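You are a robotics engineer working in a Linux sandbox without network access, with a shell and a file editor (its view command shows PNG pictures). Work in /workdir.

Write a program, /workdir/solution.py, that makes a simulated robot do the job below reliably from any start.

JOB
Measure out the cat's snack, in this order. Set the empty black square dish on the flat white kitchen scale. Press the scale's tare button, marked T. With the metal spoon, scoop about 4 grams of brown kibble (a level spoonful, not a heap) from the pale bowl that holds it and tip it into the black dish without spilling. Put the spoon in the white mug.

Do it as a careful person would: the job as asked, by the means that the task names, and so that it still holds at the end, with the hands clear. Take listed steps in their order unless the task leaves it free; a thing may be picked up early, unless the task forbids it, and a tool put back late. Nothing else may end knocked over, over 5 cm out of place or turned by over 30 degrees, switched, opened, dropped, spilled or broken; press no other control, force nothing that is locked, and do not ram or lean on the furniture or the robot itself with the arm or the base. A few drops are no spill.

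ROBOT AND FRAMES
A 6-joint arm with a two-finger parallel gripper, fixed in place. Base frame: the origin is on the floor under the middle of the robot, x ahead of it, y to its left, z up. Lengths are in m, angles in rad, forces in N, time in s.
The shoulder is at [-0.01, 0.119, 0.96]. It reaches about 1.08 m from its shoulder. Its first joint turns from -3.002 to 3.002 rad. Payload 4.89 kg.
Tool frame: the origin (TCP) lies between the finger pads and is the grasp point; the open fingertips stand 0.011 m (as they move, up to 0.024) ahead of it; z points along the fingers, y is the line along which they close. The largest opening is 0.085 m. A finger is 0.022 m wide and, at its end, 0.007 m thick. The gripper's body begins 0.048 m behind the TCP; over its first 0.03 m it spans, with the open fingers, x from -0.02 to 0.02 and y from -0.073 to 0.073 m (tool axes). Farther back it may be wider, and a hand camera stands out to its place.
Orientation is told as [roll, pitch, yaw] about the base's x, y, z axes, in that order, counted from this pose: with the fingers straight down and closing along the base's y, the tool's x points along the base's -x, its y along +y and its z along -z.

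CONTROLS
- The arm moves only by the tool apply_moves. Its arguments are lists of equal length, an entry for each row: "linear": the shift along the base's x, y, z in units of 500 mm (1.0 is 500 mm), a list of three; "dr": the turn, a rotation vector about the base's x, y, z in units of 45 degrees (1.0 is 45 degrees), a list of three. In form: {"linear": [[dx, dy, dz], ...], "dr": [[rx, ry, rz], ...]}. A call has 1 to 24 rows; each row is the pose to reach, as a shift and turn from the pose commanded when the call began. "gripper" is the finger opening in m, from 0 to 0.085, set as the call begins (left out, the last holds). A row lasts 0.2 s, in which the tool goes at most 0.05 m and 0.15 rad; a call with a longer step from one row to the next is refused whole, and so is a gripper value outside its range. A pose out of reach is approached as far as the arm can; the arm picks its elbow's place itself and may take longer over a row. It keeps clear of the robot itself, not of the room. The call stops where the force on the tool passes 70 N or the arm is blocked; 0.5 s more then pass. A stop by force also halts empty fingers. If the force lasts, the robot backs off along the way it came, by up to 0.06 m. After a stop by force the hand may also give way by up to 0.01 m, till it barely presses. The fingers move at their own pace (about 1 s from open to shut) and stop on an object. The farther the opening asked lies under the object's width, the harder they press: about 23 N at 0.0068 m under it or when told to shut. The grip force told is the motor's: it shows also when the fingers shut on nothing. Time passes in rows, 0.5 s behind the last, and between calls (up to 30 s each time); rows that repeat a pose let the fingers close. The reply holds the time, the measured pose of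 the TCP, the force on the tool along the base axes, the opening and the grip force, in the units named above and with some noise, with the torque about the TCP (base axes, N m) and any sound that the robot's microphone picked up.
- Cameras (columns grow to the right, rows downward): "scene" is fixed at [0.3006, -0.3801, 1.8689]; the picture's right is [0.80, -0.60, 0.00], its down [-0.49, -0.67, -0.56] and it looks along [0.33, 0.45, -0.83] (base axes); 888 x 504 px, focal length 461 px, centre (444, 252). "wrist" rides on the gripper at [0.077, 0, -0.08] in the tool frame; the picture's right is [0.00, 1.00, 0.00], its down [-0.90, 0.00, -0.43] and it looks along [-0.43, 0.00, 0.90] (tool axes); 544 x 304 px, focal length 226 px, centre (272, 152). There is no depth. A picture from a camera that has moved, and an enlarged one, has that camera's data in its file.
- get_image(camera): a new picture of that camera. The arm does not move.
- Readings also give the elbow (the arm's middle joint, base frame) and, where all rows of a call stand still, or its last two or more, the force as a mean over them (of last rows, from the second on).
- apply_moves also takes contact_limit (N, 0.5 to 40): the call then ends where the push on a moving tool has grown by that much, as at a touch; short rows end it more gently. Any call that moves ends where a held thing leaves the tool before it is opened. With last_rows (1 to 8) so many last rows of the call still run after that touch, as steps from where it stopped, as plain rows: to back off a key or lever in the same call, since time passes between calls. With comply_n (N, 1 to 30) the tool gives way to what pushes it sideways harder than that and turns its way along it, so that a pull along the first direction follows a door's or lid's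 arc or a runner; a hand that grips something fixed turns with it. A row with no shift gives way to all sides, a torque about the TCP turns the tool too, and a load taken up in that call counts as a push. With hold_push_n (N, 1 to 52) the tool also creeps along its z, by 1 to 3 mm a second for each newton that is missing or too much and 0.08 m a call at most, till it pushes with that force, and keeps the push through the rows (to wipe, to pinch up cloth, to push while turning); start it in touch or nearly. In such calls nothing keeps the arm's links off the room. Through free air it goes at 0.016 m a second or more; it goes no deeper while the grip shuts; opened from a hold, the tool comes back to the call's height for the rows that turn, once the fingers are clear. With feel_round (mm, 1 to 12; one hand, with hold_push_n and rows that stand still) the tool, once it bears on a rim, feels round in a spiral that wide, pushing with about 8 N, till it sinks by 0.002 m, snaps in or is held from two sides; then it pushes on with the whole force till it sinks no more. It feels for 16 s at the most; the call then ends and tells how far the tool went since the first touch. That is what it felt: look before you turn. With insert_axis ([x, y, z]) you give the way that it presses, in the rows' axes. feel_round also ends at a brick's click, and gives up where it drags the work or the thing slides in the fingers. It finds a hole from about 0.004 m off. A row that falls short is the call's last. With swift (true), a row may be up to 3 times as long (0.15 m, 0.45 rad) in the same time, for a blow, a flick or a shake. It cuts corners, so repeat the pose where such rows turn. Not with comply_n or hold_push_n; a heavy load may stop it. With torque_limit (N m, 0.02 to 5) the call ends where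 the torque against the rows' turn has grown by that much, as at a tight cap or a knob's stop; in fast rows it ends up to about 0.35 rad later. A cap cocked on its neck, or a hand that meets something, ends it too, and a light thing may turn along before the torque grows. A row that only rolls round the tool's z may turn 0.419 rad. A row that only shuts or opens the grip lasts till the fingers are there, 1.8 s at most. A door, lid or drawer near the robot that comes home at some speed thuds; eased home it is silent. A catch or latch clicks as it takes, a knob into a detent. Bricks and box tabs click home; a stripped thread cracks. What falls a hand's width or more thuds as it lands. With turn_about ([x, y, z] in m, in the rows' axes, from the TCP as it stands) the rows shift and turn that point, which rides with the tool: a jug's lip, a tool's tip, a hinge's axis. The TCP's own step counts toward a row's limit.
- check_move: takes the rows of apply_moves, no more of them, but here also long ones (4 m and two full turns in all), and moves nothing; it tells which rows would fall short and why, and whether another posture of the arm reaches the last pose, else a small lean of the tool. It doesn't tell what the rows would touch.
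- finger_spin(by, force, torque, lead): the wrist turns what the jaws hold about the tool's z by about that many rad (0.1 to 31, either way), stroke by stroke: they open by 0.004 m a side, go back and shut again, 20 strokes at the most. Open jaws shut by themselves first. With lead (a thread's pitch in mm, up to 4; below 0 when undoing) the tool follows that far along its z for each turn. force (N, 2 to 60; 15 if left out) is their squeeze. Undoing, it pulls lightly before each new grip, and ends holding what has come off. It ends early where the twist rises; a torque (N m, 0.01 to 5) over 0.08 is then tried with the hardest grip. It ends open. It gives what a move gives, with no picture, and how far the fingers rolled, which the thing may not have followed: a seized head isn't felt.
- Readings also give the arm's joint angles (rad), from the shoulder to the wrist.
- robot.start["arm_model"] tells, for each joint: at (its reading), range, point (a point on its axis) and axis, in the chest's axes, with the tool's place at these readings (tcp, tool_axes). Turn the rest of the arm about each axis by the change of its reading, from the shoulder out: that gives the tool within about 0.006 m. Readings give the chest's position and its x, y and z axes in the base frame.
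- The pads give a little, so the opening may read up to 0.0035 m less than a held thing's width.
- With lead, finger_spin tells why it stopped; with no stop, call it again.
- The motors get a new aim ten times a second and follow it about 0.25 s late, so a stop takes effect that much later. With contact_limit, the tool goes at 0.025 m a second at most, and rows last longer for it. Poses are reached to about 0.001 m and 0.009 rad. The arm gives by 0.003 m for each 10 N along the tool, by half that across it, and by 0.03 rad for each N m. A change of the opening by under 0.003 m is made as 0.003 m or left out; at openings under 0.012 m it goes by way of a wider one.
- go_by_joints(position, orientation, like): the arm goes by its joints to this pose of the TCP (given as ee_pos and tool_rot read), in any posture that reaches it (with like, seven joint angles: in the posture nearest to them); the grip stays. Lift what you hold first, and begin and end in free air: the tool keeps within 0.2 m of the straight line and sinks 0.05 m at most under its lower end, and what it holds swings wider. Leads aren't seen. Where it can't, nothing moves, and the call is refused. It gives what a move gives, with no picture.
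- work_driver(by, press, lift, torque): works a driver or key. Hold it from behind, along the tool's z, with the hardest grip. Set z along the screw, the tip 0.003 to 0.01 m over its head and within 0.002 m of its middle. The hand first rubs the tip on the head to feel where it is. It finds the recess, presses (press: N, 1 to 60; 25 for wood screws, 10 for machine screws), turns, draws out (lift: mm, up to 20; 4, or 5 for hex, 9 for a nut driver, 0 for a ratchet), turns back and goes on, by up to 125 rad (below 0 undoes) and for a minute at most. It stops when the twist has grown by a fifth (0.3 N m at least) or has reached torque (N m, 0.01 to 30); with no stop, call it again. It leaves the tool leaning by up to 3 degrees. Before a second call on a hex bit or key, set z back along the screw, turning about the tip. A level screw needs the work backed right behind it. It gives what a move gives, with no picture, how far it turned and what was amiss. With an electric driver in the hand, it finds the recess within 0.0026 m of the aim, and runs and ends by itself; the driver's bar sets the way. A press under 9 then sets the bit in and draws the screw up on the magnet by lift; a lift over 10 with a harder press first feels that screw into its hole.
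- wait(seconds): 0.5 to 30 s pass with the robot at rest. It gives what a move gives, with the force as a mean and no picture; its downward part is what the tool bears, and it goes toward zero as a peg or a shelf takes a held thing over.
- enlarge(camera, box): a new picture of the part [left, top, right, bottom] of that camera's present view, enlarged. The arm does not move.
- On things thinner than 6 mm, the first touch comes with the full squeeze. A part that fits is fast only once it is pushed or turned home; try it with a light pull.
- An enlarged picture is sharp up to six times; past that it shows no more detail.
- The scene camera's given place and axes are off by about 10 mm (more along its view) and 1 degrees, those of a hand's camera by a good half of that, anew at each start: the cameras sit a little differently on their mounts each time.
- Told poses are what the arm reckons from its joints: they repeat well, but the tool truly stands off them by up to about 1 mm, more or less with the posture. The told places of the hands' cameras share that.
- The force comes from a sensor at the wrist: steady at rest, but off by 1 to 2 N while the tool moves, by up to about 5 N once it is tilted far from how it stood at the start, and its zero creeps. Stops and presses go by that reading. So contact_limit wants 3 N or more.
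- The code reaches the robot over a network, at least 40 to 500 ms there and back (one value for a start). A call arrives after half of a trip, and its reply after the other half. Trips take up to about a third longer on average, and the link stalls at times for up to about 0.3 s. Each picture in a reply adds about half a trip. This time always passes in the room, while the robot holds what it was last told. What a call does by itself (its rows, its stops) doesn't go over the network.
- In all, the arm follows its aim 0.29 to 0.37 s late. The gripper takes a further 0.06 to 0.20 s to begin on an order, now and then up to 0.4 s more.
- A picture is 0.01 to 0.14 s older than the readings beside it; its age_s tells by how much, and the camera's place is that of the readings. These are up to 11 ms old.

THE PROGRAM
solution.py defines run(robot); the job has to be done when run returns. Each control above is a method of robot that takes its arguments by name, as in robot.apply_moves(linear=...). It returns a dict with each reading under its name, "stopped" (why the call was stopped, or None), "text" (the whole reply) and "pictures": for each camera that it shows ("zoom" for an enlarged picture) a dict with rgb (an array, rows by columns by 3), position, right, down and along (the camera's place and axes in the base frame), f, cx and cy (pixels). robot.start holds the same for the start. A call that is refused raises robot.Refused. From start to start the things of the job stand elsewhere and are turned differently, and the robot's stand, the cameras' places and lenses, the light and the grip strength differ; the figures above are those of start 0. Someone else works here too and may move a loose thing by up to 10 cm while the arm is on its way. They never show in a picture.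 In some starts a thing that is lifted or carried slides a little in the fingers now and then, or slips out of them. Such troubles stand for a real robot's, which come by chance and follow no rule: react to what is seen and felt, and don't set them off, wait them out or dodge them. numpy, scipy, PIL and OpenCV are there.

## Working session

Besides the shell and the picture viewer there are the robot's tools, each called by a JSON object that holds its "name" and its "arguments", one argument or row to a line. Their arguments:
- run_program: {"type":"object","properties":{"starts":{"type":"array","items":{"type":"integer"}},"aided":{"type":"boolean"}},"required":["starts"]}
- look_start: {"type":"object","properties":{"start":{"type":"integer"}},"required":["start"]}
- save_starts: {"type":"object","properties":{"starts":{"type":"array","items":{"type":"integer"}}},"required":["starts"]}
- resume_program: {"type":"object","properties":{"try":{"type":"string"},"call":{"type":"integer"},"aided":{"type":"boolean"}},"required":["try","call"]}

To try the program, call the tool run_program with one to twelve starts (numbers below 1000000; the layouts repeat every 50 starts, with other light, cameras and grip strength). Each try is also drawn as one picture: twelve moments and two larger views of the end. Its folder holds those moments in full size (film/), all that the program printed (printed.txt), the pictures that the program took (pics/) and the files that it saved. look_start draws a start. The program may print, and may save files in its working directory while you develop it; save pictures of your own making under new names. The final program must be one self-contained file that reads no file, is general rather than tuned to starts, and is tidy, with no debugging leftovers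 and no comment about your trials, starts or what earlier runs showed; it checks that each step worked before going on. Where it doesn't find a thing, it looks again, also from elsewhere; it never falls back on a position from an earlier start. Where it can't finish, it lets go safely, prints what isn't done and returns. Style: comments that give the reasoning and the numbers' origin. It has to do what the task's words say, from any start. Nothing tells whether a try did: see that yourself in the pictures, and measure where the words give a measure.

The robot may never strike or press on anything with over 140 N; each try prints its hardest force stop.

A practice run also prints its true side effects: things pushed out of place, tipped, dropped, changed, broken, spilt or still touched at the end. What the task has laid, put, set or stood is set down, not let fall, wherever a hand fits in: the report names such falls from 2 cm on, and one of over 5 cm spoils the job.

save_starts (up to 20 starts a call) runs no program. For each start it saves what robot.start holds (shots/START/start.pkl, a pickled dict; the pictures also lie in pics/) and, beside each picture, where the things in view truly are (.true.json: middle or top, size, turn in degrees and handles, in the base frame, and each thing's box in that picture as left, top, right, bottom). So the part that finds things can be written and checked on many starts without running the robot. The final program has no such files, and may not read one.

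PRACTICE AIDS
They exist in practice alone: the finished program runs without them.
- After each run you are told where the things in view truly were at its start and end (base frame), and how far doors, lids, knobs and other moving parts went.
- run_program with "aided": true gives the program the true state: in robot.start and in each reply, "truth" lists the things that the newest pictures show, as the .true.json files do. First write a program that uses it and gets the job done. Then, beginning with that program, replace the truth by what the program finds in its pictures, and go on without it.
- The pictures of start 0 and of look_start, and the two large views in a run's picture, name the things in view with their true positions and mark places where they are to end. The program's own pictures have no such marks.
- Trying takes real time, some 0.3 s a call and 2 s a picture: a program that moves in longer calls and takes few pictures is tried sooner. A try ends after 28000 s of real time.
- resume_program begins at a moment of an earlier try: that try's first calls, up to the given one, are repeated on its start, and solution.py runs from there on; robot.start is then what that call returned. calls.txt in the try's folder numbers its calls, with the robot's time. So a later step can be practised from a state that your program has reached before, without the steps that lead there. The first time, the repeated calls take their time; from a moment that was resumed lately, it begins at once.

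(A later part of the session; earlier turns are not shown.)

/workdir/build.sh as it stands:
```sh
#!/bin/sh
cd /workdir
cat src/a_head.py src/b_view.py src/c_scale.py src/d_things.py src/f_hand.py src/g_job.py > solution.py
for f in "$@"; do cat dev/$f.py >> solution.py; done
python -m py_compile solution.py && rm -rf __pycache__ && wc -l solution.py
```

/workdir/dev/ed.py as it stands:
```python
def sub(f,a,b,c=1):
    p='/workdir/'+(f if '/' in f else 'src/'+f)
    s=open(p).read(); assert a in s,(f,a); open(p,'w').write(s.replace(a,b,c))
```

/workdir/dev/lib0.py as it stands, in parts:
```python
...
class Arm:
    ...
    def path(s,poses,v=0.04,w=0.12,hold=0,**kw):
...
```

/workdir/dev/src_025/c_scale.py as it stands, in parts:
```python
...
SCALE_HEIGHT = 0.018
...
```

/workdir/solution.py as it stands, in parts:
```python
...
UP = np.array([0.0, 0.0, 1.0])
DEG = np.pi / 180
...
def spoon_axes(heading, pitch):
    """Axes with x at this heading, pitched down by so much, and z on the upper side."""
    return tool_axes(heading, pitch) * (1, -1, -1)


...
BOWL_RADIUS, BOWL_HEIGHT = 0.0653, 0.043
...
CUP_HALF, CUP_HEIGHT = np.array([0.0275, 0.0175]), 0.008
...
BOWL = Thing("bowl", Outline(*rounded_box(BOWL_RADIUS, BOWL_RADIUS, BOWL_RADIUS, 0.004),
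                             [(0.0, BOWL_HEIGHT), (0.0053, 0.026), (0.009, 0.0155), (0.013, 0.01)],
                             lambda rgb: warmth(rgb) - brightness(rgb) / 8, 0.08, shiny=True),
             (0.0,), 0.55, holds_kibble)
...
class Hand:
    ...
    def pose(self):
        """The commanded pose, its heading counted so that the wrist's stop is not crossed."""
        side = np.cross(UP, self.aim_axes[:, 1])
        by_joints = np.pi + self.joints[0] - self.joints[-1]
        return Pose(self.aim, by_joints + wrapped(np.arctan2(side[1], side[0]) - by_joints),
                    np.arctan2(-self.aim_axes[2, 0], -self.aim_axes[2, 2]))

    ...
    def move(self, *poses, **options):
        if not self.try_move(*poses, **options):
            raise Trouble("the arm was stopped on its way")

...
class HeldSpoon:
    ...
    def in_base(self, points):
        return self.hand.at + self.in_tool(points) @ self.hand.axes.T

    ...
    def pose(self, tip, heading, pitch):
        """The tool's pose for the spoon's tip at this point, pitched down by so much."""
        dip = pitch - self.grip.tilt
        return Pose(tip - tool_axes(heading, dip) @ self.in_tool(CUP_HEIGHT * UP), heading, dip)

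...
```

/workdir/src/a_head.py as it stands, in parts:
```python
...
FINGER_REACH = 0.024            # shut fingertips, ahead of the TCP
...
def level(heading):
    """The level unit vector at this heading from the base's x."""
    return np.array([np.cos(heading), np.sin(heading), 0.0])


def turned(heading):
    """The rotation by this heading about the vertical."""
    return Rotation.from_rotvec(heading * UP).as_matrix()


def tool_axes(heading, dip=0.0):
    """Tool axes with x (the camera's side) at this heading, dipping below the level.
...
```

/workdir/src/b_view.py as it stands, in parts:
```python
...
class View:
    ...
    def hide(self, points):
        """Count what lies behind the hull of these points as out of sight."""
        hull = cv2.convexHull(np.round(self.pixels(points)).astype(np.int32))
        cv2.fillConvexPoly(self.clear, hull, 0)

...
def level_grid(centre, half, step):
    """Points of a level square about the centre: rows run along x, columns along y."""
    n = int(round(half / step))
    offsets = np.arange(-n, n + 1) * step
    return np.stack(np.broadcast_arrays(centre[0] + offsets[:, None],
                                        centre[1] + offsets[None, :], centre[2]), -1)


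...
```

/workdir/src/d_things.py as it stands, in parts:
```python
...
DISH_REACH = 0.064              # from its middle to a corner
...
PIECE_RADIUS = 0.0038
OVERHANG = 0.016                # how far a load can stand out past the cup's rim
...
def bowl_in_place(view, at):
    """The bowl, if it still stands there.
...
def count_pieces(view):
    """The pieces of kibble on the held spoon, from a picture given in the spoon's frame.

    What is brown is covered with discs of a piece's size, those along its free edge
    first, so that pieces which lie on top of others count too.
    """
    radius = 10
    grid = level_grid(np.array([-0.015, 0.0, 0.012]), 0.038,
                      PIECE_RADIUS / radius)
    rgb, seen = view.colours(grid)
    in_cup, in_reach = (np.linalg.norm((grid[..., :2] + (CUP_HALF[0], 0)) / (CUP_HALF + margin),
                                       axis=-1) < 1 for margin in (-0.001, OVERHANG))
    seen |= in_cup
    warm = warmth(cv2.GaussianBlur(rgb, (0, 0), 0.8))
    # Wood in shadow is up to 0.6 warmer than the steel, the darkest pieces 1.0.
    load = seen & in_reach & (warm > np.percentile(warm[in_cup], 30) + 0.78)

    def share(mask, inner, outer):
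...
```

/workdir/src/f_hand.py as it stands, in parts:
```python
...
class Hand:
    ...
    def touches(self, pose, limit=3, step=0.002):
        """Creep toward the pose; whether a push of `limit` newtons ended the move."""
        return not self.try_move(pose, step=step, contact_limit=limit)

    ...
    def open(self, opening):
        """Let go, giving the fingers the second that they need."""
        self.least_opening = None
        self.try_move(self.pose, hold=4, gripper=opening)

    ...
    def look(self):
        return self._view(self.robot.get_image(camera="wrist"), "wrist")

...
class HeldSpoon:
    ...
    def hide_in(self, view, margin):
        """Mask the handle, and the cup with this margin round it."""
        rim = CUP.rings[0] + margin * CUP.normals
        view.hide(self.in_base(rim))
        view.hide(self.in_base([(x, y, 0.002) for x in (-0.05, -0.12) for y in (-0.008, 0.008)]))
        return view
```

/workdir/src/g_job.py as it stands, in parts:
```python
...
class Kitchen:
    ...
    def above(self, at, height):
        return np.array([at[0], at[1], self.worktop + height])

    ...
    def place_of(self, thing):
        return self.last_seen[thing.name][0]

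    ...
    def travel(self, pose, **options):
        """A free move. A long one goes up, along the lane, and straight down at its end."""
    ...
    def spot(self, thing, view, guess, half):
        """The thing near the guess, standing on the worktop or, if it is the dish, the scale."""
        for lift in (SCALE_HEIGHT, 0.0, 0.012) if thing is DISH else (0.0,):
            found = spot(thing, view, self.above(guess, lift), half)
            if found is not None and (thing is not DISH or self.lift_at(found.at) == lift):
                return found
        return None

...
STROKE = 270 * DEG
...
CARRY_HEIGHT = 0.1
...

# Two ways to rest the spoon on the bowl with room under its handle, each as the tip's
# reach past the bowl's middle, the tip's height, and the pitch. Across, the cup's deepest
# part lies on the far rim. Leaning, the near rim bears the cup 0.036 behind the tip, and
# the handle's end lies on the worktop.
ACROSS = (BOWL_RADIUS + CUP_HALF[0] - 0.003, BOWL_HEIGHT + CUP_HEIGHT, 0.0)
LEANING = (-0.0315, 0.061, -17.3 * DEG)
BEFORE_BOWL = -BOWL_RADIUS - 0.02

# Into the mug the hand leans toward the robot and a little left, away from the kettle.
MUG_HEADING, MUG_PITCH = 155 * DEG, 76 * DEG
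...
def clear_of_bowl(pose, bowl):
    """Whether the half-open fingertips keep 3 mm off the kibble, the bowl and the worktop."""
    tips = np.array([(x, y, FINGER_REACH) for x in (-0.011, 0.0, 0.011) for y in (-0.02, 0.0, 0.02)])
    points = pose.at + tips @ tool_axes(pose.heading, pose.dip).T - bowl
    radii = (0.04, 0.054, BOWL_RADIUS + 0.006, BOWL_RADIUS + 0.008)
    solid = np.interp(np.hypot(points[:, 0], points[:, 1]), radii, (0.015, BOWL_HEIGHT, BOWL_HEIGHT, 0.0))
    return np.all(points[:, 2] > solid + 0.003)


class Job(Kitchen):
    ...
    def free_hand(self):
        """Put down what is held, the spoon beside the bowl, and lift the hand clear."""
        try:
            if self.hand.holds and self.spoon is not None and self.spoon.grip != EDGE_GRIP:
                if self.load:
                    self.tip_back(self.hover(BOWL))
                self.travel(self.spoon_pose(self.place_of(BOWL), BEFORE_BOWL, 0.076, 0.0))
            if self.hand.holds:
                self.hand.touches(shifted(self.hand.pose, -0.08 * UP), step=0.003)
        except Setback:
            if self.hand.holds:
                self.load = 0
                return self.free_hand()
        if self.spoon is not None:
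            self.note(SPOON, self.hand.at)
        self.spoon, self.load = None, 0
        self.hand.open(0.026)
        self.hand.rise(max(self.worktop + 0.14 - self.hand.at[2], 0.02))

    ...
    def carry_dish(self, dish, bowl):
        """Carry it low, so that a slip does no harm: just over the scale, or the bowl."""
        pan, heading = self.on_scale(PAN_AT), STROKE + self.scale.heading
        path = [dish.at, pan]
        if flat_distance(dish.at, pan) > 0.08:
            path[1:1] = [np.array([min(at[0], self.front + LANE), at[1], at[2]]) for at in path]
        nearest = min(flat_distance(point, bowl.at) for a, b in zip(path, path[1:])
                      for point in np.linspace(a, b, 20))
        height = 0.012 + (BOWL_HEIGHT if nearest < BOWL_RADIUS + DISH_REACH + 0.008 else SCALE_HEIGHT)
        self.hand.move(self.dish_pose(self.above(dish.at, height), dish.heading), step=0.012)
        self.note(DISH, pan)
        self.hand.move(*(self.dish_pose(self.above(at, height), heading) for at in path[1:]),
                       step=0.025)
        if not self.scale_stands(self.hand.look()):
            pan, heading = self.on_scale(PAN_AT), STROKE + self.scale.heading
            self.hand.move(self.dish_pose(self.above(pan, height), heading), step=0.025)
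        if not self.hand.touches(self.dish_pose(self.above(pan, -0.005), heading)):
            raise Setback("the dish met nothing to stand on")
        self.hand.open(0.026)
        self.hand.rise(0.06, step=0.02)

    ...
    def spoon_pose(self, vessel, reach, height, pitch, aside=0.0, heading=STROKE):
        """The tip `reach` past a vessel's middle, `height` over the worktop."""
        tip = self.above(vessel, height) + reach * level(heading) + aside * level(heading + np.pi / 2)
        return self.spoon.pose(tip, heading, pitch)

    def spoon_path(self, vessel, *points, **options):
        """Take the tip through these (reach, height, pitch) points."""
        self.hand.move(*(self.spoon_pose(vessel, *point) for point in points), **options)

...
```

```bash
cd /workdir && sed -n 330,620p src/g_job.py; cat dev/trace.py; ls runs | tail -8
```

```text
    def tare(self):
        """Press T with the shut fingertips, harder each time, until the display shows 0."""
        for force in (8, 14, 24, 40):
            button = self.on_scale(BUTTON_AT) + (BUTTON_HEIGHT + FINGER_REACH) * UP
            over = Pose(button + 0.012 * UP, np.pi, 0.0)
            self.travel(shifted(over, 0.04 * UP), gripper=0.0)
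            self.hand.move(over, step=0.02)
            if not self.scale_stands(self.hand.look()):
                raise Setback("the scale is not where it was")
            # The arm gives 0.3 mm to the newton, and the button travels 2 mm.
            self.hand.touches(over._replace(at=button - (0.006 + 0.0003 * force) * UP), force)
            self.hand.move(shifted(over, 0.04 * UP), step=0.02)
            if self.weigh() == 0:
                self.done.add(STEPS[1])
                return
        raise Trouble("the scale did not tare")

    # The spoon

    def take_spoon_off_worktop(self):
        found, seat = self.locate(SPOON), HeldSpoon(self.hand, EDGE_GRIP)
        self.travel(Pose(self.above(found.at, 0.14), np.pi, 0.0), gripper=0.024)
        # Where the wrist's stop leaves the fingers a few degrees off, they square the
        # spoon up as they shut.
        heading = self.hand.nearest_heading(found.heading)

        def over(spoon, height):
            pinch = spoon.at + (SPOON_LENGTH / 2 - EDGE_GRIP.length) * level(spoon.heading)
            tip = pinch + EDGE_GRIP.length * level(heading) + (CUP_HEIGHT + height) * UP
            return seat.pose(tip, heading, 0.0)

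        self.travel(over(found, 0.11))
        if self.hand.touches(over(found, 0.025), limit=6, step=0.005):
            raise Setback("something stands in the way of the spoon")
        found = self.confirm(SPOON, found)
        # The handle is only 3 mm thick, so the fingertips have to rest on the worktop.
        self.hand.move(over(found, 0.007), step=0.01)
        if not self.hand.touches(over(found, -0.006)) or self.hand.at[2] > over(found, 0.0025).at[2]:
            raise Setback("the fingers did not reach the worktop beside the spoon")
        self.shut_on_spoon(seat, lift=0.012)
        # Upside down, the cup's rim lies on the worktop and reads some 7 mm too low.
        if (seat.height_error or 0.0) < -0.003:
            raise Trouble("the spoon lies upside down")
        self.deepen_grip(self.place_of(BOWL))

    def deepen_grip(self, bowl):
        """Trade the frail first grip for a full one, with the spoon leaning on the bowl.

        Until then it stays just over the worktop, so that a slip cannot turn it over. It
        is turned where its end, 0.105 from the fingers, swings clear of the bowl.
        """
        start = self.spoon_pose(bowl, BEFORE_BOWL, CUP_HEIGHT + 0.012, 0.0)
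        y = max(self.hand.aim[1], bowl[1] + BOWL_RADIUS + 0.12)
        self.hand.move(shifted(self.hand.pose, np.array([0.0, y - self.hand.aim[1], 0.0])))
        self.travel(start._replace(at=np.array([self.front + LANE, y, start.at[2]])))
        _, height, pitch = LEANING
        self.hand.move(start, self.spoon_pose(bowl, BEFORE_BOWL, height + 0.01, pitch))
        self.regrip(bowl, LEANING, FULL_GRIP)

    def take_spoon_off_bowl(self):
        """Take up a spoon that has slipped out onto the bowl; False if none lies there."""
        bowl = self.place_of(BOWL)
        centre = bowl - 0.05 * level(STROKE)
        views = [self.look_at(centre + (x, y, BOWL_HEIGHT))
                 for x, y in ((0.0, 0.0), (-0.06, 0.04), (0.02, -0.05))]
        found = spot_propped_spoon(views, centre)
        if found is None:
            return False
        heading = self.hand.nearest_heading(found.heading)
        tip = found.at + spoon_axes(found.heading, found.pitch) @ (SPOON_LENGTH / 2, 0, CUP_HEIGHT)
        # Take the handle as near to the usual place as the bowl leaves room for the fingers.
        for length in np.arange(FULL_GRIP.length, SPOON_LENGTH - 0.012, 0.008):
            seat = HeldSpoon(self.hand, FULL_GRIP._replace(length=length))
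            pose = seat.pose(tip, heading, found.pitch)
            if clear_of_bowl(pose, bowl):
                break
        else:
            raise Trouble("the spoon lies where the fingers cannot get at it")
        self.travel(shifted(pose, 0.05 * UP), gripper=0.026)
        if self.hand.touches(pose, limit=4, step=0.004):
            raise Setback("a finger met the spoon or the bowl")
        self.shut_on_spoon(seat, lift=0.025)
        self.hand.move(*(seat.pose(self.above(tip, CARRY_HEIGHT), heading, pitch)
                         for pitch in (found.pitch, 0.0)), step=0.015)
        if length > LONG_GRIP.length:
            raise Setback("the spoon is held too far back to be laid across the bowl")
        return True

    def shut_on_spoon(self, seat, lift):
        if not self.hand.shut_on(0.005, 0.015):          # the handle is 7 to 14 mm wide
            raise Setback("the fingers missed the spoon")
        self.spoon = seat
        seat.measure()
        self.hand.rise(lift, step=0.008)

    def spoon_pose(self, vessel, reach, height, pitch, aside=0.0, heading=STROKE):
        """The tip `reach` past a vessel's middle, `height` over the worktop."""
        tip = self.above(vessel, height) + reach * level(heading) + aside * level(heading + np.pi / 2)
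        return self.spoon.pose(tip, heading, pitch)

    def spoon_path(self, vessel, *points, **options):
        """Take the tip through these (reach, height, pitch) points."""
        self.hand.move(*(self.spoon_pose(vessel, *point) for point in points), **options)

    def hover(self, thing):
        """Bring the spoon over the bowl or dish, and find that again past it."""
        step, pitch = (0.025, CARRY_PITCH) if self.load else (0.035, 0.0)
        # If it has been moved, it may be under the hand or past the picture's edge.
        for ahead, higher in ((0.0, 0.0), (-0.06, 0.05), (0.0, 0.0), (0.06, 0.05), (0.0, 0.0)):
            guess = self.place_of(thing)
            self.travel(self.spoon_pose(guess, 0.02 + ahead, CARRY_HEIGHT + higher, pitch), step=step)
            view = self.spoon.hide_in(self.hand.look(), OVERHANG if self.load else 0.002)
            found = (thing is BOWL and bowl_in_place(view, guess)) or self.spot(thing, view, guess, 0.13)
            if found is not None:
                self.note(thing, found.at)
                if not higher and flat_distance(found.at, guess) < 0.012:
                    return found.at
        raise Setback(f"the {thing.name} is not where it was")

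    def hover_in_grip(self, grip):
        """Hover over the bowl with the spoon sitting well in this grip."""
        for _ in range(4):
            bowl = self.hover(BOWL)
            if self.spoon.measure() and self.spoon.grip == grip:
                return bowl
            self.regrip(bowl, ACROSS, grip)
        raise Setback("the spoon does not stay put in the fingers")

    def regrip(self, bowl, rest, grip):
        """Rest the spoon on the bowl in this way, let go, and take it in this grip."""
        reach, height, pitch = rest
        # The way there clears the rim by more than the cup may have sagged.
        over, down = (self.spoon_pose(bowl, reach, height + margin, pitch) for margin in (0.012, -0.015))
        self.hand.move(over, step=0.025)
        if not self.hand.touches(down):
            self.hand.move(over, step=0.02)
            raise Setback("the spoon did not come to rest on the bowl")
        tip = self.above(self.spoon.in_base(CUP_HEIGHT * UP), height)
        self.spoon, seat = None, HeldSpoon(self.hand, grip)
        self.hand.open(0.026)
        if self.hand.touches(seat.pose(tip, STROKE, pitch), limit=8, step=0.005):
            raise Setback("a finger met the spoon on the bowl")
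        self.shut_on_spoon(seat, lift=0.025)

    def scoop(self, bowl, start):
        """Push the pieces ahead of `start` to the bowl's wall, lift them, and count them.

        The kibble lies one piece deep and only rolls ahead of the spoon in the open, so
        the tip follows the bowl's floor (7 mm up) and wall at about 3 mm, while the spoon
        flattens as fast as the rim behind it allows. Much faster, it flings pieces.
        """
        floor, steep = 0.0105, 55 * DEG
        self.spoon_path(bowl, (start, 0.065, 30 * DEG), (start - 0.002, 0.022, steep), step=0.025)
        self.spoon_path(bowl, (start, floor, steep), step=0.004)
        along = [(reach, floor, steep + (least_pitch(reach, floor) - steep) * share ** 1.5)
                 for share in (0.25, 0.5, 0.75, 1.0) for reach in [start + (0.04 - start) * share]]
        upward = [(reach, height, least_pitch(reach, height)) for reach, height in
                  ((0.0455, 0.0135), (0.0505, 0.0165), (0.0545, 0.024), (0.056, 0.034))]
        self.spoon_path(bowl, *along, *upward, (0.046, 0.048, 3 * DEG),
                        (0.038, 0.088, CARRY_PITCH), step=0.007, turn=0.08)
        box = [(x, y, CUP_HEIGHT) for x in (-0.055, 0.02) for y in (-0.035, 0.035)]
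        view = self.hand.look_closely(self.spoon.in_base(box))
        # From here the load shows against the bowl's wall; the kibble below must not count.
        view.hide([self.above(bowl, 0.011) + 0.05 * level(angle) for angle in np.arange(0, 6.3, 0.3)])
        return count_pieces(self.spoon.own(view))

    def tip_back(self, bowl):
        """Return the load to the bowl, from so low that nothing bounces out."""
        self.spoon_path(bowl, (0.033, 0.065, 0.0), (0.033, 0.042, 11 * DEG), (0.026, 0.032, 30 * DEG),
                        (0.02, 0.032, 48 * DEG), (0.02, 0.07, 20 * DEG), step=0.015)
        self.load = 0

    def fill_spoon(self, wanted):
        """Scoop until the spoon holds about this many pieces; a wrong load goes back."""
        # The later the stroke starts, the fewer pieces it gathers, give or take two.
        start = 0.01 + 0.003 * (TARGET_GRAMS / PIECE_GRAMS - wanted)
        # At first only a load within a third of a gram will do. A short load can be topped
        # up and an excess cannot be taken back, so after many misses more may be lacking.
        for short, excess in [(0.7, 0.7)] * 7 + [(1.7, 1.7)] * 3 + [(9, 1.7)] * 3:
            bowl = self.hover_in_grip(FULL_GRIP)
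            self.load = 1
            count = self.scoop(bowl, float(np.clip(start, -0.005, 0.038)))
            if count and -short < count - wanted < excess:
                self.load = count
                return True
            self.tip_back(bowl)
            start += 0.0015 * (count - wanted)
        return False

    def tip_into_dish(self):
        """Tip the load off as low as the dish's wall allows, and read the display."""
        dish = self.hover(DISH)
        if flat_distance(dish, self.on_scale(PAN_AT)) > 0.02:
            raise Setback("the dish is no longer on the pan")
        self.served, self.load = self.served + self.load, 0
        # Handle and fingers pass the dish's rim by 8 mm, enough for a slide on the way.
        way_in = [self.spoon_pose(dish, reach, height, pitch * DEG) for reach, height, pitch in
                  ((0.008, 0.08, 6), (0.006, 0.067, 15), (0.004, 0.05, 32), (0.004, 0.048, 50))]
        if not self.hand.try_move(*way_in, step=0.008, turn=0.08, hold=2, contact_limit=5):
            self.hand.rise(0.015, step=0.005)
        self.spoon_path(dish, (0.006, 0.08, 35 * DEG), (0.02, CARRY_HEIGHT, 0.0, -0.03),
                        step=0.025, hold=3)
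        grams = self.read_display(self.scale)
        if grams is None:
            raise Setback("the display cannot be read past the spoon")
        self.grams = grams

    def measure_out(self):
        """One spoonful should do; more is only added if the display says it is short."""
        for _ in range(4):
            if self.grams >= TARGET_GRAMS:
                break
            # The display rounds to whole grams; within that, go by the pieces counted.
            there = np.clip(self.served * PIECE_GRAMS, self.grams - 0.4, self.grams + 0.4)
            if not self.fill_spoon((TARGET_GRAMS - there) / PIECE_GRAMS):
                break
            self.tip_into_dish()
        if abs(self.grams - TARGET_GRAMS) <= 1:
            self.done.add(STEPS[2])

    # The mug

    def bring_spoon_to_mug(self):
        """Stop before and beside the mug, where the camera sees its rim past the spoon."""
        guess = self.place_of(MUG)
        lane = self.above((self.front + LANE - 0.06, guess[1] + 0.08), 0.0)
        for _ in range(3):
            self.hover_in_grip(LONG_GRIP)
            self.travel(self.spoon_pose(lane, 0.0, CARRY_HEIGHT, 0.0, heading=MUG_HEADING), step=0.035)
            if self.spoon.measure():
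                break
        else:
            raise Setback("the spoon does not stay put in the fingers")
        # At this pitch the wrist leans away from the wall cabinet, which hangs over the mug.
        beside = self.spoon_pose(guess, 0.065, MUG_HEIGHT + 0.02, 66 * DEG, -0.065, MUG_HEADING)
        self.hand.move(self.spoon_pose(lane, 0.0, MUG_HEIGHT + 0.03, 25 * DEG, heading=MUG_HEADING),
                       beside, step=0.03)
        found = self.spot(MUG, self.spoon.hide_in(self.hand.look(), 0.002), guess, 0.02)
        if found is None or flat_distance(found.at, guess) > 0.008:
            raise Setback("the mug is not where it was")
        return found.at

    def put_spoon_in_mug(self):
        """Stand the spoon on the mug's floor, its handle near the far rim, and let it lean."""
        mug = self.bring_spoon_to_mug()
        beside = self.hand.pose

        # With the tip 12 mm toward the robot, the handle passes the far rim by 15 mm.
        def entry(height):
            return self.spoon_pose(mug, 0.012, height, MUG_PITCH, heading=MUG_HEADING)

        over = entry(MUG_HEIGHT + 0.02)
        if not self.hand.touches(over, limit=8, step=0.005):
            self.hand.touches(entry(MUG_FLOOR + 0.003), limit=4, step=0.005)
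        if self.hand.at[2] > entry(MUG_FLOOR + 0.012).at[2]:
            self.hand.rise(max(over.at[2] - self.hand.at[2], 0.0), step=0.02)
            self.hand.move(beside, step=0.02)
            raise Setback("the spoon met something on its way into the mug")
        self.spoon = None
        self.hand.open(0.02)
        self.hand.move(shifted(self.hand.pose, -0.06 * self.hand.aim_axes[:, 2]), step=0.01)
        self.hand.move(beside, step=0.03)
        if not handle_shows(self.hand.look(), mug):
            raise Setback("the spoon does not show in the mug")
        self.done.add(STEPS[3])

    def check_snack(self):
        """A last reading, and the hand up and away from everything."""
        self.grams = self.weigh()
        if abs(self.grams - TARGET_GRAMS) > 1:
            self.done.discard(STEPS[2])
        self.hand.rise(0.1)


def run(robot):
    job = Job(robot)
    try:
        job.work()
    except (Trouble, robot.Refused) as trouble:
        print(f"Stopping: {trouble}.")
        try:
            job.free_hand()
        except (Trouble, robot.Refused):
            job.hand.open(0.026)
    missing = [step for step in STEPS if step not in job.done]
    if missing:
        print(f"Not done: {'; '.join(missing)}. The scale last showed {job.grams} g.")
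    else:
        print(f"Done: the scale shows {job.grams} g, and the spoon is in the mug.")


# ---- development tracing (not part of the final program)
import pickle as _pk, traceback as _tb
_LOG = []
_T = [0.0]
def _short(x):
    if isinstance(x, Found): return "(%.4f %.4f %.4f h%.1f s%.2f)" % (*x.at, x.heading / DEG, x.score)
    if isinstance(x, np.ndarray): return str(x.round(4).tolist())
    return str(x)
_run0, _note0, _count0, _meas0 = run, Hand._note, count_pieces, HeldSpoon.measure
_F = open("trace.txt", "w")
def _p(*a): print("%6.1f" % _T[0], *a, file=_F, flush=True)
def _note1(self, reply):
    _T[0] = reply["t"]
    if reply.get("stopped"): _p("   stop:", reply["stopped"][:90].replace("the force on the tool changed by as much as was asked; the commanded po", "touch"), np.round(reply["ee_pos"], 4), np.round(reply["contact_force"], 1))
    _note0(self, reply)
Hand._note = _note1
def _count1(v):
    n = _count0(v); _LOG.append(dict(tag="count", n=n, views=[dict(v.__dict__, rgb=None)])); _N.append(n); return n
_N = []
count_pieces = _count1
def _meas1(self):
    ok = _meas0(self); _p("seat err %.1f slide" % (1e3 * (self.height_error or 0)), (1e3 * self.slide).round(1), "open %.4f" % self.hand.opening, ok)
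    _LOG.append(dict(tag="seat", view=dict(self.own(_V[0]).__dict__, rgb=None), err=self.height_error)); return ok
_V = [None]; _view0 = Hand._view
def _view1(self, *a): _V[0] = _view0(self, *a); return _V[0]
Hand._view = _view1
HeldSpoon.measure = _meas1
_shows0 = handle_shows
def handle_shows(view, mug):
    r = _shows0(view, mug); _LOG.append(dict(tag="mouth", view=dict(view.__dict__, rgb=None))); _p("handle shows", r); return r
def _wrap(cls, name):
    f = getattr(cls, name)
    def g(self, *a, **k):
        r = f(self, *a, **k)
        if name == "spot": _LOG.append(dict(tag="spot", thing=a[0].name, view=dict(a[1].__dict__, rgb=None), guess=a[2], half=a[3], found=r and tuple(r)))
        _p(name, *[x.name if isinstance(x, Thing) else _short(x) for x in a if isinstance(x, (Thing, float))], "->", _short(r))
        if name == "get_bearings": _p(self.hand.mount.round(4), _short(self.scale), {k: [_short(x) for x in v] for k, v in self.last_seen.items()})
        if name == "shut_on": _p("  opening", self.opening, self.at)
        return r
    setattr(cls, name, g)
for _n in ("spot", "confirm", "read_display", "scale_stands", "get_bearings"): _wrap(Kitchen, _n)
_bip0 = bowl_in_place
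def bowl_in_place(view, at):
    r = _bip0(view, at); _p("bowl in place", _short(r))
    if r is None or r.score < 0.62: _LOG.append(dict(tag="bip", view=dict(view.__dict__, rgb=None), at=at))
    return r
_prop0 = spot_propped_spoon
def spot_propped_spoon(views, centre):
    r = _prop0(views, centre); _LOG.append(dict(tag="prop", views=[dict(v.__dict__, rgb=None) for v in views], centre=centre, found=r and tuple(r))); _p("propped", _short(r), r and round(r.pitch / DEG, 1)); return r
for _n in ("take_spoon_off_bowl", "regrip", "scoop", "tare", "put_spoon_in_mug", "free_hand"): _wrap(Job, _n)
_wrap(Hand, "shut_on")
def run(robot):
    try: _run0(robot)
    finally:
        print("counts", _N); _pk.dump(_LOG, open("log.pkl", "wb"))
_snack0 = Job.check_snack
def _snack1(self):
    d = self.place_of(DISH)
    v = self.hand.look_closely(np.array([d + (x, y, 0.005) for x in (-0.05, 0.05) for y in (-0.05, 0.05)]))
    _LOG.append(dict(tag="dish", view=dict(v.__dict__, rgb=None), at=d))
    _snack0(self)
Job.check_snack = _snack1
029_start24
030_start25
030_start26
030_start27
031_start18
031_start21
031_start27
031_start3
```

```bash
cd /workdir && for d in runs/031_start*; do echo == $d; grep -E "seat|regrip|opening|stop:" $d/trace.txt | cut -c1-130 | head -24; done
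```

```text
== runs/031_start18
  43.7   opening 0.0028 [ 0.5322 -0.0135  0.9491]
  50.9    stop: stopped in row 8: touchs [ 0.6197 -0.2586  0.9671] [0.1 0.2 1.1]
  67.5    stop: stopped in row 11: touch [ 0.5647 -0.3143  0.9526] [0.1 0.  2. ]
  96.8    stop: stopped in row 6: touchs [0.6454 0.2705 0.934 ] [-0.4  0.3  0.8]
  98.6   opening 0.0088 [0.6454 0.2704 0.9344]
  98.6 seat err 0.5 slide [ 0.7 -0.5  0. ] open 0.0088 True
 111.4    stop: stopped in row 8: touchs [0.5758 0.2754 0.9649] [-0.1  0.3  1.4]
 117.0   opening 0.0088 [0.5764 0.2783 0.9517]
 117.0 seat err -0.1 slide [-3.6  0.2  0. ] open 0.0088 True
 118.7 regrip -> None
 121.0 seat err -0.1 slide [-3.9  0.   0.3] open 0.0088 True
 134.8 seat err -0.1 slide [-15.3  -0.2  -0.5] open 0.0080 False
 138.6    stop: stopped in row 7: touchs [0.5753 0.1439 0.967 ] [-0.6 -0.7  1.3]
 144.1   opening 0.0088 [0.575  0.1592 0.9656]
 144.1 seat err 1.1 slide [0.2 0.  0. ] open 0.0088 True
 145.7 regrip -> None
 147.8 seat err 1.1 slide [ 0.1 -0.2  0. ] open 0.0088 True
 161.6 seat err 1.1 slide [ 0.1 -0.3  0.1] open 0.0088 True
 175.3 seat err 1.1 slide [-8.  -0.2 -3.2] open 0.0084 False
 179.5    stop: stopped in row 9: touchs [0.5749 0.1503 0.9677] [-0.6 -0.9  0.9]
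 184.7   opening 0.0088 [0.5748 0.1595 0.966 ]
 184.7 seat err -0.1 slide [ 0.8 -0.   0. ] open 0.0088 True
 186.3 regrip -> None
 188.3 seat err -0.1 slide [ 0.7 -0.2  0.2] open 0.0088 True
== runs/031_start21
  50.4   opening 0.0029 [ 0.4816 -0.0824  0.9479]
  57.8    stop: stopped in row 9: touchs [ 0.5695 -0.3101  0.9654] [-0.5 -0.5  0.7]
  77.4    stop: stopped in row 11: touch [ 0.5135 -0.3654  0.9518] [ 0.4 -1.6  2.7]
 102.9    stop: stopped in row 6: touchs [0.537  0.2331 0.933 ] [-0.2 -0.3  1.6]
 105.7   opening 0.0092 [0.537  0.2329 0.9333]
 105.7 seat err 0.6 slide [ 0.8 -0.   0. ] open 0.0092 True
 119.3    stop: stopped in row 9: touchs [0.5654 0.2012 0.9634] [-0.6 -1.2  0.6]
 125.6   opening 0.0088 [0.5649 0.204  0.9505]
 125.6 seat err 1.1 slide [-0.1  0.2  0. ] open 0.0088 True
 127.4 regrip -> None
 128.8 seat err 1.1 slide [-0.3  0.1 -0.1] open 0.0088 True
 143.8 seat err 1.1 slide [-3.3 -0.1 -1.1] open 0.0088 True
 170.2 seat err 1.1 slide [-5.5 -0.1 -2.7] open 0.0085 False
 174.9    stop: stopped in row 9: touchs [0.5658 0.0794 0.9663] [ 0.  -0.9 -0.1]
 181.9   opening 0.0112 [0.565  0.1191 0.9647]
 181.9 seat err 1.3 slide [0.4 0.6 0. ] open 0.0112 True
 183.7 regrip -> None
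 186.1 seat err 1.3 slide [ 0.2  0.4 -0.2] open 0.0112 True
 191.9 seat err 1.3 slide [ -0.6   0.1 -11.8] open 0.0108 True
== runs/031_start27
  47.1   opening 0.0028 [ 0.5576 -0.0618  0.9483]
  53.7    stop: stopped in row 4: touchs [ 0.6197 -0.3105  0.9762] [-0.1  0.3  0.2]
  71.1    stop: stopped in row 11: touch [ 0.5637 -0.3648  0.9528] [-0.1  0.1  2.3]
  98.7    stop: stopped in row 6: touchs [0.6024 0.3683 0.9337] [-0.3 -0.1  0.2]
 100.6   opening 0.0088 [0.6021 0.3681 0.9341]
 100.6 seat err 0.5 slide [-0.7  0.3  0. ] open 0.0088 True
 113.3    stop: stopped in row 9: touchs [0.5803 0.2127 0.9656] [-0.1  0.8  0.1]
 119.0   opening 0.0088 [0.5806 0.2167 0.9514]
 119.0 seat err 0.7 slide [-4.7  0.2  0. ] open 0.0088 True
 120.7 regrip -> None
 123.0 seat err 0.7 slide [-4.8  0.2 -0. ] open 0.0088 True
 137.1 seat err 0.7 slide [-10.5   0.2  -2. ] open 0.0084 False
 141.1    stop: stopped in row 8: touchs [0.5809 0.0872 0.968 ] [-0.6  0.5 -0.1]
 146.0   opening 0.0088 [0.5806 0.0979 0.9654]
 146.0 seat err 0.7 slide [0.4 0.3 0. ] open 0.0088 True
 147.7 regrip -> None
 149.8 seat err 0.7 slide [0.3 0.2 0.1] open 0.0088 True
 163.9 seat err 0.7 slide [0.3 0.2 0.1] open 0.0088 True
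 178.0 seat err 0.7 slide [-4.1  0.2 -1.6] open 0.0088 True
 192.1 seat err 0.7 slide [-9.2  0.2 -2.9] open 0.0084 False
 196.1    stop: stopped in row 8: touchs [0.5813 0.0887 0.9683] [-0.8  0.7 -0.3]
 201.9   opening 0.0088 [0.5813 0.0976 0.9656]
 201.9 seat err 0.6 slide [-0.2  0.3  0. ] open 0.0088 True
 203.6 regrip -> None
== runs/031_start3
  49.8   opening 0.0029 [ 0.5229 -0.1477  0.9482]
  57.9    stop: stopped in row 9: touchs [ 0.5695 -0.3599  0.9661] [0.7 0.4 0.2]
  76.0    stop: stopped in row 11: touch [ 0.5145 -0.4145  0.9528] [0.3 0.  2.1]
 102.6    stop: stopped in row 6: touchs [0.5541 0.1957 0.9342] [0.3 0.1 0.5]
 104.7   opening 0.0088 [0.5542 0.1957 0.9345]
 104.7 seat err 0.9 slide [ 0.7 -0.5  0. ] open 0.0088 True
 112.5    stop: stopped in row 5: the held thing left the tool; the commanded pose is now the measured one [0.5263 0.1913 0.9752] 
 197.7    stop: stopped in row 6: touchs [0.5836 0.1538 0.9341] [ 0.6 -0.7 -0.1]
 200.3   opening 0.0088 [0.5835 0.1538 0.9345]
 200.3 seat err 1.1 slide [ 0.4 -0.4  0. ] open 0.0088 True
 211.3    stop: stopped in row 9: touchs [0.5261 0.1369 0.9653] [0.  0.3 0. ]
 217.7   opening 0.0085 [0.5257 0.1403 0.9516]
 217.7 seat err 0.4 slide [-3.6 -0.4  0. ] open 0.0085 True
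 219.6 regrip -> None
 222.1 seat err 0.4 slide [-3.9 -0.3  0.2] open 0.0085 True
 237.2 seat err 0.4 slide [-7.8 -0.2 -0.4] open 0.0085 False
 241.6    stop: stopped in row 7: touchs [0.526  0.0132 0.9683] [-0.9  0.4 -0.1]
 246.7   opening 0.0088 [0.5252 0.0212 0.9657]
 246.7 seat err 1.1 slide [-3.3 -0.2  0. ] open 0.0088 True
 248.8 regrip -> None
 250.8 seat err 1.1 slide [-3.3 -0.3  0.3] open 0.0088 True
 277.6 seat err 1.1 slide [-5.6 -0.2 -0.4] open 0.0085 False
 282.3    stop: stopped in row 9: touchs [0.5267 0.0154 0.9661] [-0.2  0.6  0.4]
 289.6   opening 0.0112 [0.5253 0.0551 0.9651]
```

```bash
cd /workdir && cat dev/ed.py && cp -r src dev/src_031 && python - <<'E'
import sys
sys.path.insert(0,'dev')
from ed import sub
g='src/g_job.py'
sub(g,'''# Two ways to rest the spoon on the bowl with room under its handle, each as the tip's
# reach past the bowl's middle, the tip's height, and the pitch. Across, the cup's deepest
# part lies on the far rim. Leaning, the near rim bears the cup 0.036 behind the tip, and
# the handle's end lies on the worktop.
ACROSS = (BOWL_RADIUS + CUP_HALF[0] - 0.003, BOWL_HEIGHT + CUP_HEIGHT, 0.0)
LEANING = (-0.0315, 0.061, -17.3 * DEG)
BEFORE_BOWL = -BOWL_RADIUS - 0.02
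''','''# A way to rest the spoon on the bowl with room under its handle: the tip's reach past the
# bowl's middle, the tip's height, the pitch, and how far it settles back when let go.
Rest = namedtuple("Rest", "reach height pitch settles")
# The handle lies on the near rim, and the cup's deepest part on the far one.
ACROSS = Rest(BOWL_RADIUS + CUP_HALF[0] - 0.003, BOWL_HEIGHT + CUP_HEIGHT, 0.0, 0.0)
# The near rim bears the cup 0.036 behind the tip, and the handle's end lies on the worktop.
LEANING = Rest(-0.0315, 0.061, -17.3 * DEG, 0.003)
# The tip's reach for a spoon that lies clear of the bowl.
BEFORE_BOWL = -BOWL_RADIUS - 0.02
''')
sub(g,'''        _, height, pitch = LEANING
        self.hand.move(start, self.spoon_pose(bowl, BEFORE_BOWL, height + 0.01, pitch))
''','''        self.hand.move(start,
                       self.spoon_pose(bowl, BEFORE_BOWL, LEANING.height + 0.01, LEANING.pitch))
''')
sub(g,'''        reach, height, pitch = rest
        # The way there clears the rim by more than the cup may have sagged.
        over, down = (self.spoon_pose(bowl, reach, height + margin, pitch) for margin in (0.012, -0.015))
''','''        # The way there clears the rim by more than the cup may have sagged.
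        over, down = (self.spoon_pose(bowl, rest.reach, rest.height + margin, rest.pitch)
                      for margin in (0.012, -0.015))
''')
sub(g,'''        tip = self.above(self.spoon.in_base(CUP_HEIGHT * UP), height)
''','''        tip = self.above(self.spoon.in_base(CUP_HEIGHT * UP), rest.height)
        tip -= rest.settles * spoon_axes(STROKE, rest.pitch)[:, 0]
''')
sub(g,'seat.pose(tip, STROKE, pitch), limit=8','seat.pose(tip, STROKE, rest.pitch), limit=8')
sub(g,'''                self.travel(self.spoon_pose(self.place_of(BOWL), BEFORE_BOWL, 0.076, 0.0))
''','''                # This is the height at which the spoon comes off the bowl after a new grip.
                height = ACROSS.height + 0.025
                self.travel(self.spoon_pose(self.place_of(BOWL), BEFORE_BOWL, height, 0.0))
''')
E
./build.sh; awk 'length>100 {print FILENAME": "FNR": "length}' src/*.py; python -m pyflakes solution.py 2>&1 | head
```

```text
def sub(f,a,b,c=1):
    p='/workdir/'+(f if '/' in f else 'src/'+f)
    s=open(p).read(); assert a in s,(f,a); open(p,'w').write(s.replace(a,b,c))
1453 solution.py
src/g_job.py: 214: 101
src/g_job.py: 217: 106
src/g_job.py: 319: 102
src/g_job.py: 371: 101
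src/g_job.py: 431: 102
src/g_job.py: 444: 102
src/g_job.py: 446: 105
src/g_job.py: 498: 102
src/g_job.py: 503: 102
src/g_job.py: 563: 103
python3.13: No module named pyflakes
```

```bash
cd /workdir && python - <<'E'
import sys
sys.path.insert(0,'dev')
from ed import sub
g='src/g_job.py'
sub(g,'''    tips = np.array([(x, y, FINGER_REACH) for x in (-0.011, 0.0, 0.011) for y in (-0.02, 0.0, 0.02)])
    points = pose.at + tips @ tool_axes(pose.heading, pose.dip).T - bowl
    radii = (0.04, 0.054, BOWL_RADIUS + 0.006, BOWL_RADIUS + 0.008)
    solid = np.interp(np.hypot(points[:, 0], points[:, 1]), radii, (0.015, BOWL_HEIGHT, BOWL_HEIGHT, 0.0))
''','''    tips = np.array([(x, y, FINGER_REACH) for x in (-0.011, 0, 0.011) for y in (-0.02, 0, 0.02)])
    points = pose.at + tips @ tool_axes(pose.heading, pose.dip).T - bowl
    solid = np.interp(np.hypot(points[:, 0], points[:, 1]),
                      (0.04, 0.054, BOWL_RADIUS + 0.006, BOWL_RADIUS + 0.008),
                      (0.015, BOWL_HEIGHT, BOWL_HEIGHT, 0.0))
''')
sub(g,'''        height = 0.012 + (BOWL_HEIGHT if nearest < BOWL_RADIUS + DISH_REACH + 0.008 else SCALE_HEIGHT)
''','''        over_bowl = nearest < BOWL_RADIUS + DISH_REACH + 0.008
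        height = 0.012 + (BOWL_HEIGHT if over_bowl else SCALE_HEIGHT)
''')
sub(g,'''        if not self.hand.touches(over(found, -0.006)) or self.hand.at[2] > over(found, 0.0025).at[2]:
''','''        touched = self.hand.touches(over(found, -0.006))
        if not touched or self.hand.at[2] > over(found, 0.0025).at[2]:
''')
sub(g,'''        tip = self.above(vessel, height) + reach * level(heading) + aside * level(heading + np.pi / 2)
''','''        tip = self.above(vessel, height) + turned(heading) @ (reach, aside, 0.0)
''')
sub(g,'''            self.travel(self.spoon_pose(guess, 0.02 + ahead, CARRY_HEIGHT + higher, pitch), step=step)
            view = self.spoon.hide_in(self.hand.look(), OVERHANG if self.load else 0.002)
            found = (thing is BOWL and bowl_in_place(view, guess)) or self.spot(thing, view, guess, 0.13)
''','''            self.travel(self.spoon_pose(guess, 0.02 + ahead, CARRY_HEIGHT + higher, pitch),
                        step=step)
            view = self.spoon.hide_in(self.hand.look(), OVERHANG if self.load else 0.002)
            found = bowl_in_place(view, guess) if thing is BOWL else None
            found = found or self.spot(thing, view, guess, 0.13)
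''')
sub(g,'''        view.hide([self.above(bowl, 0.011) + 0.05 * level(angle) for angle in np.arange(0, 6.3, 0.3)])
''','''        view.hide([self.above(bowl, 0.011) + 0.05 * level(a * DEG) for a in range(0, 360, 15)])
''')
sub(g,'''        self.spoon_path(bowl, (0.033, 0.065, 0.0), (0.033, 0.042, 11 * DEG), (0.026, 0.032, 30 * DEG),
                        (0.02, 0.032, 48 * DEG), (0.02, 0.07, 20 * DEG), step=0.015)
''','''        self.spoon_path(bowl, (0.033, 0.065, 0.0), (0.033, 0.042, 11 * DEG),
                        (0.026, 0.032, 30 * DEG), (0.02, 0.032, 48 * DEG), (0.02, 0.07, 20 * DEG),
                        step=0.015)
''')
sub(g,'''            self.travel(self.spoon_pose(lane, 0.0, CARRY_HEIGHT, 0.0, heading=MUG_HEADING), step=0.035)
''','''            self.travel(self.spoon_pose(lane, 0.0, CARRY_HEIGHT, 0.0, heading=MUG_HEADING),
                        step=0.035)
''')
sub('src/d_things.py','''    grid = level_grid(np.array([-0.015, 0.0, 0.012]), 0.038,
                      PIECE_RADIUS / radius)
''','''    grid = level_grid(np.array([-0.015, 0.0, 0.012]), 0.038, PIECE_RADIUS / radius)
''')
sub('src/d_things.py','''    radius = 10
''','''    radius = 10                 # of a piece, in the grid's cells
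''')
E
./build.sh trace; awk 'length>100 {print FILENAME": "FNR": "length}' src/*.py
python - <<'E'
import ast,re
s=''.join(open('/workdir/src/'+f).read() for f in 'a_head.py b_view.py c_scale.py d_things.py f_hand.py g_job.py'.split())
t=ast.parse(s)
names=set()
for n in ast.walk(t):
    if isinstance(n,(ast.FunctionDef,ast.ClassDef)): names.add(n.name)
for n in t.body:
    if isinstance(n,ast.Assign):
        for x in ast.walk(n.targets[0]):
            if isinstance(x,ast.Name): names.add(x.id)
for n in sorted(names):
    if len(re.findall(r'\b'+n+r'\b',s))<2: print('unused',n)
E
```

```text
1523 solution.py
unused BUTTON_RADIUS
```

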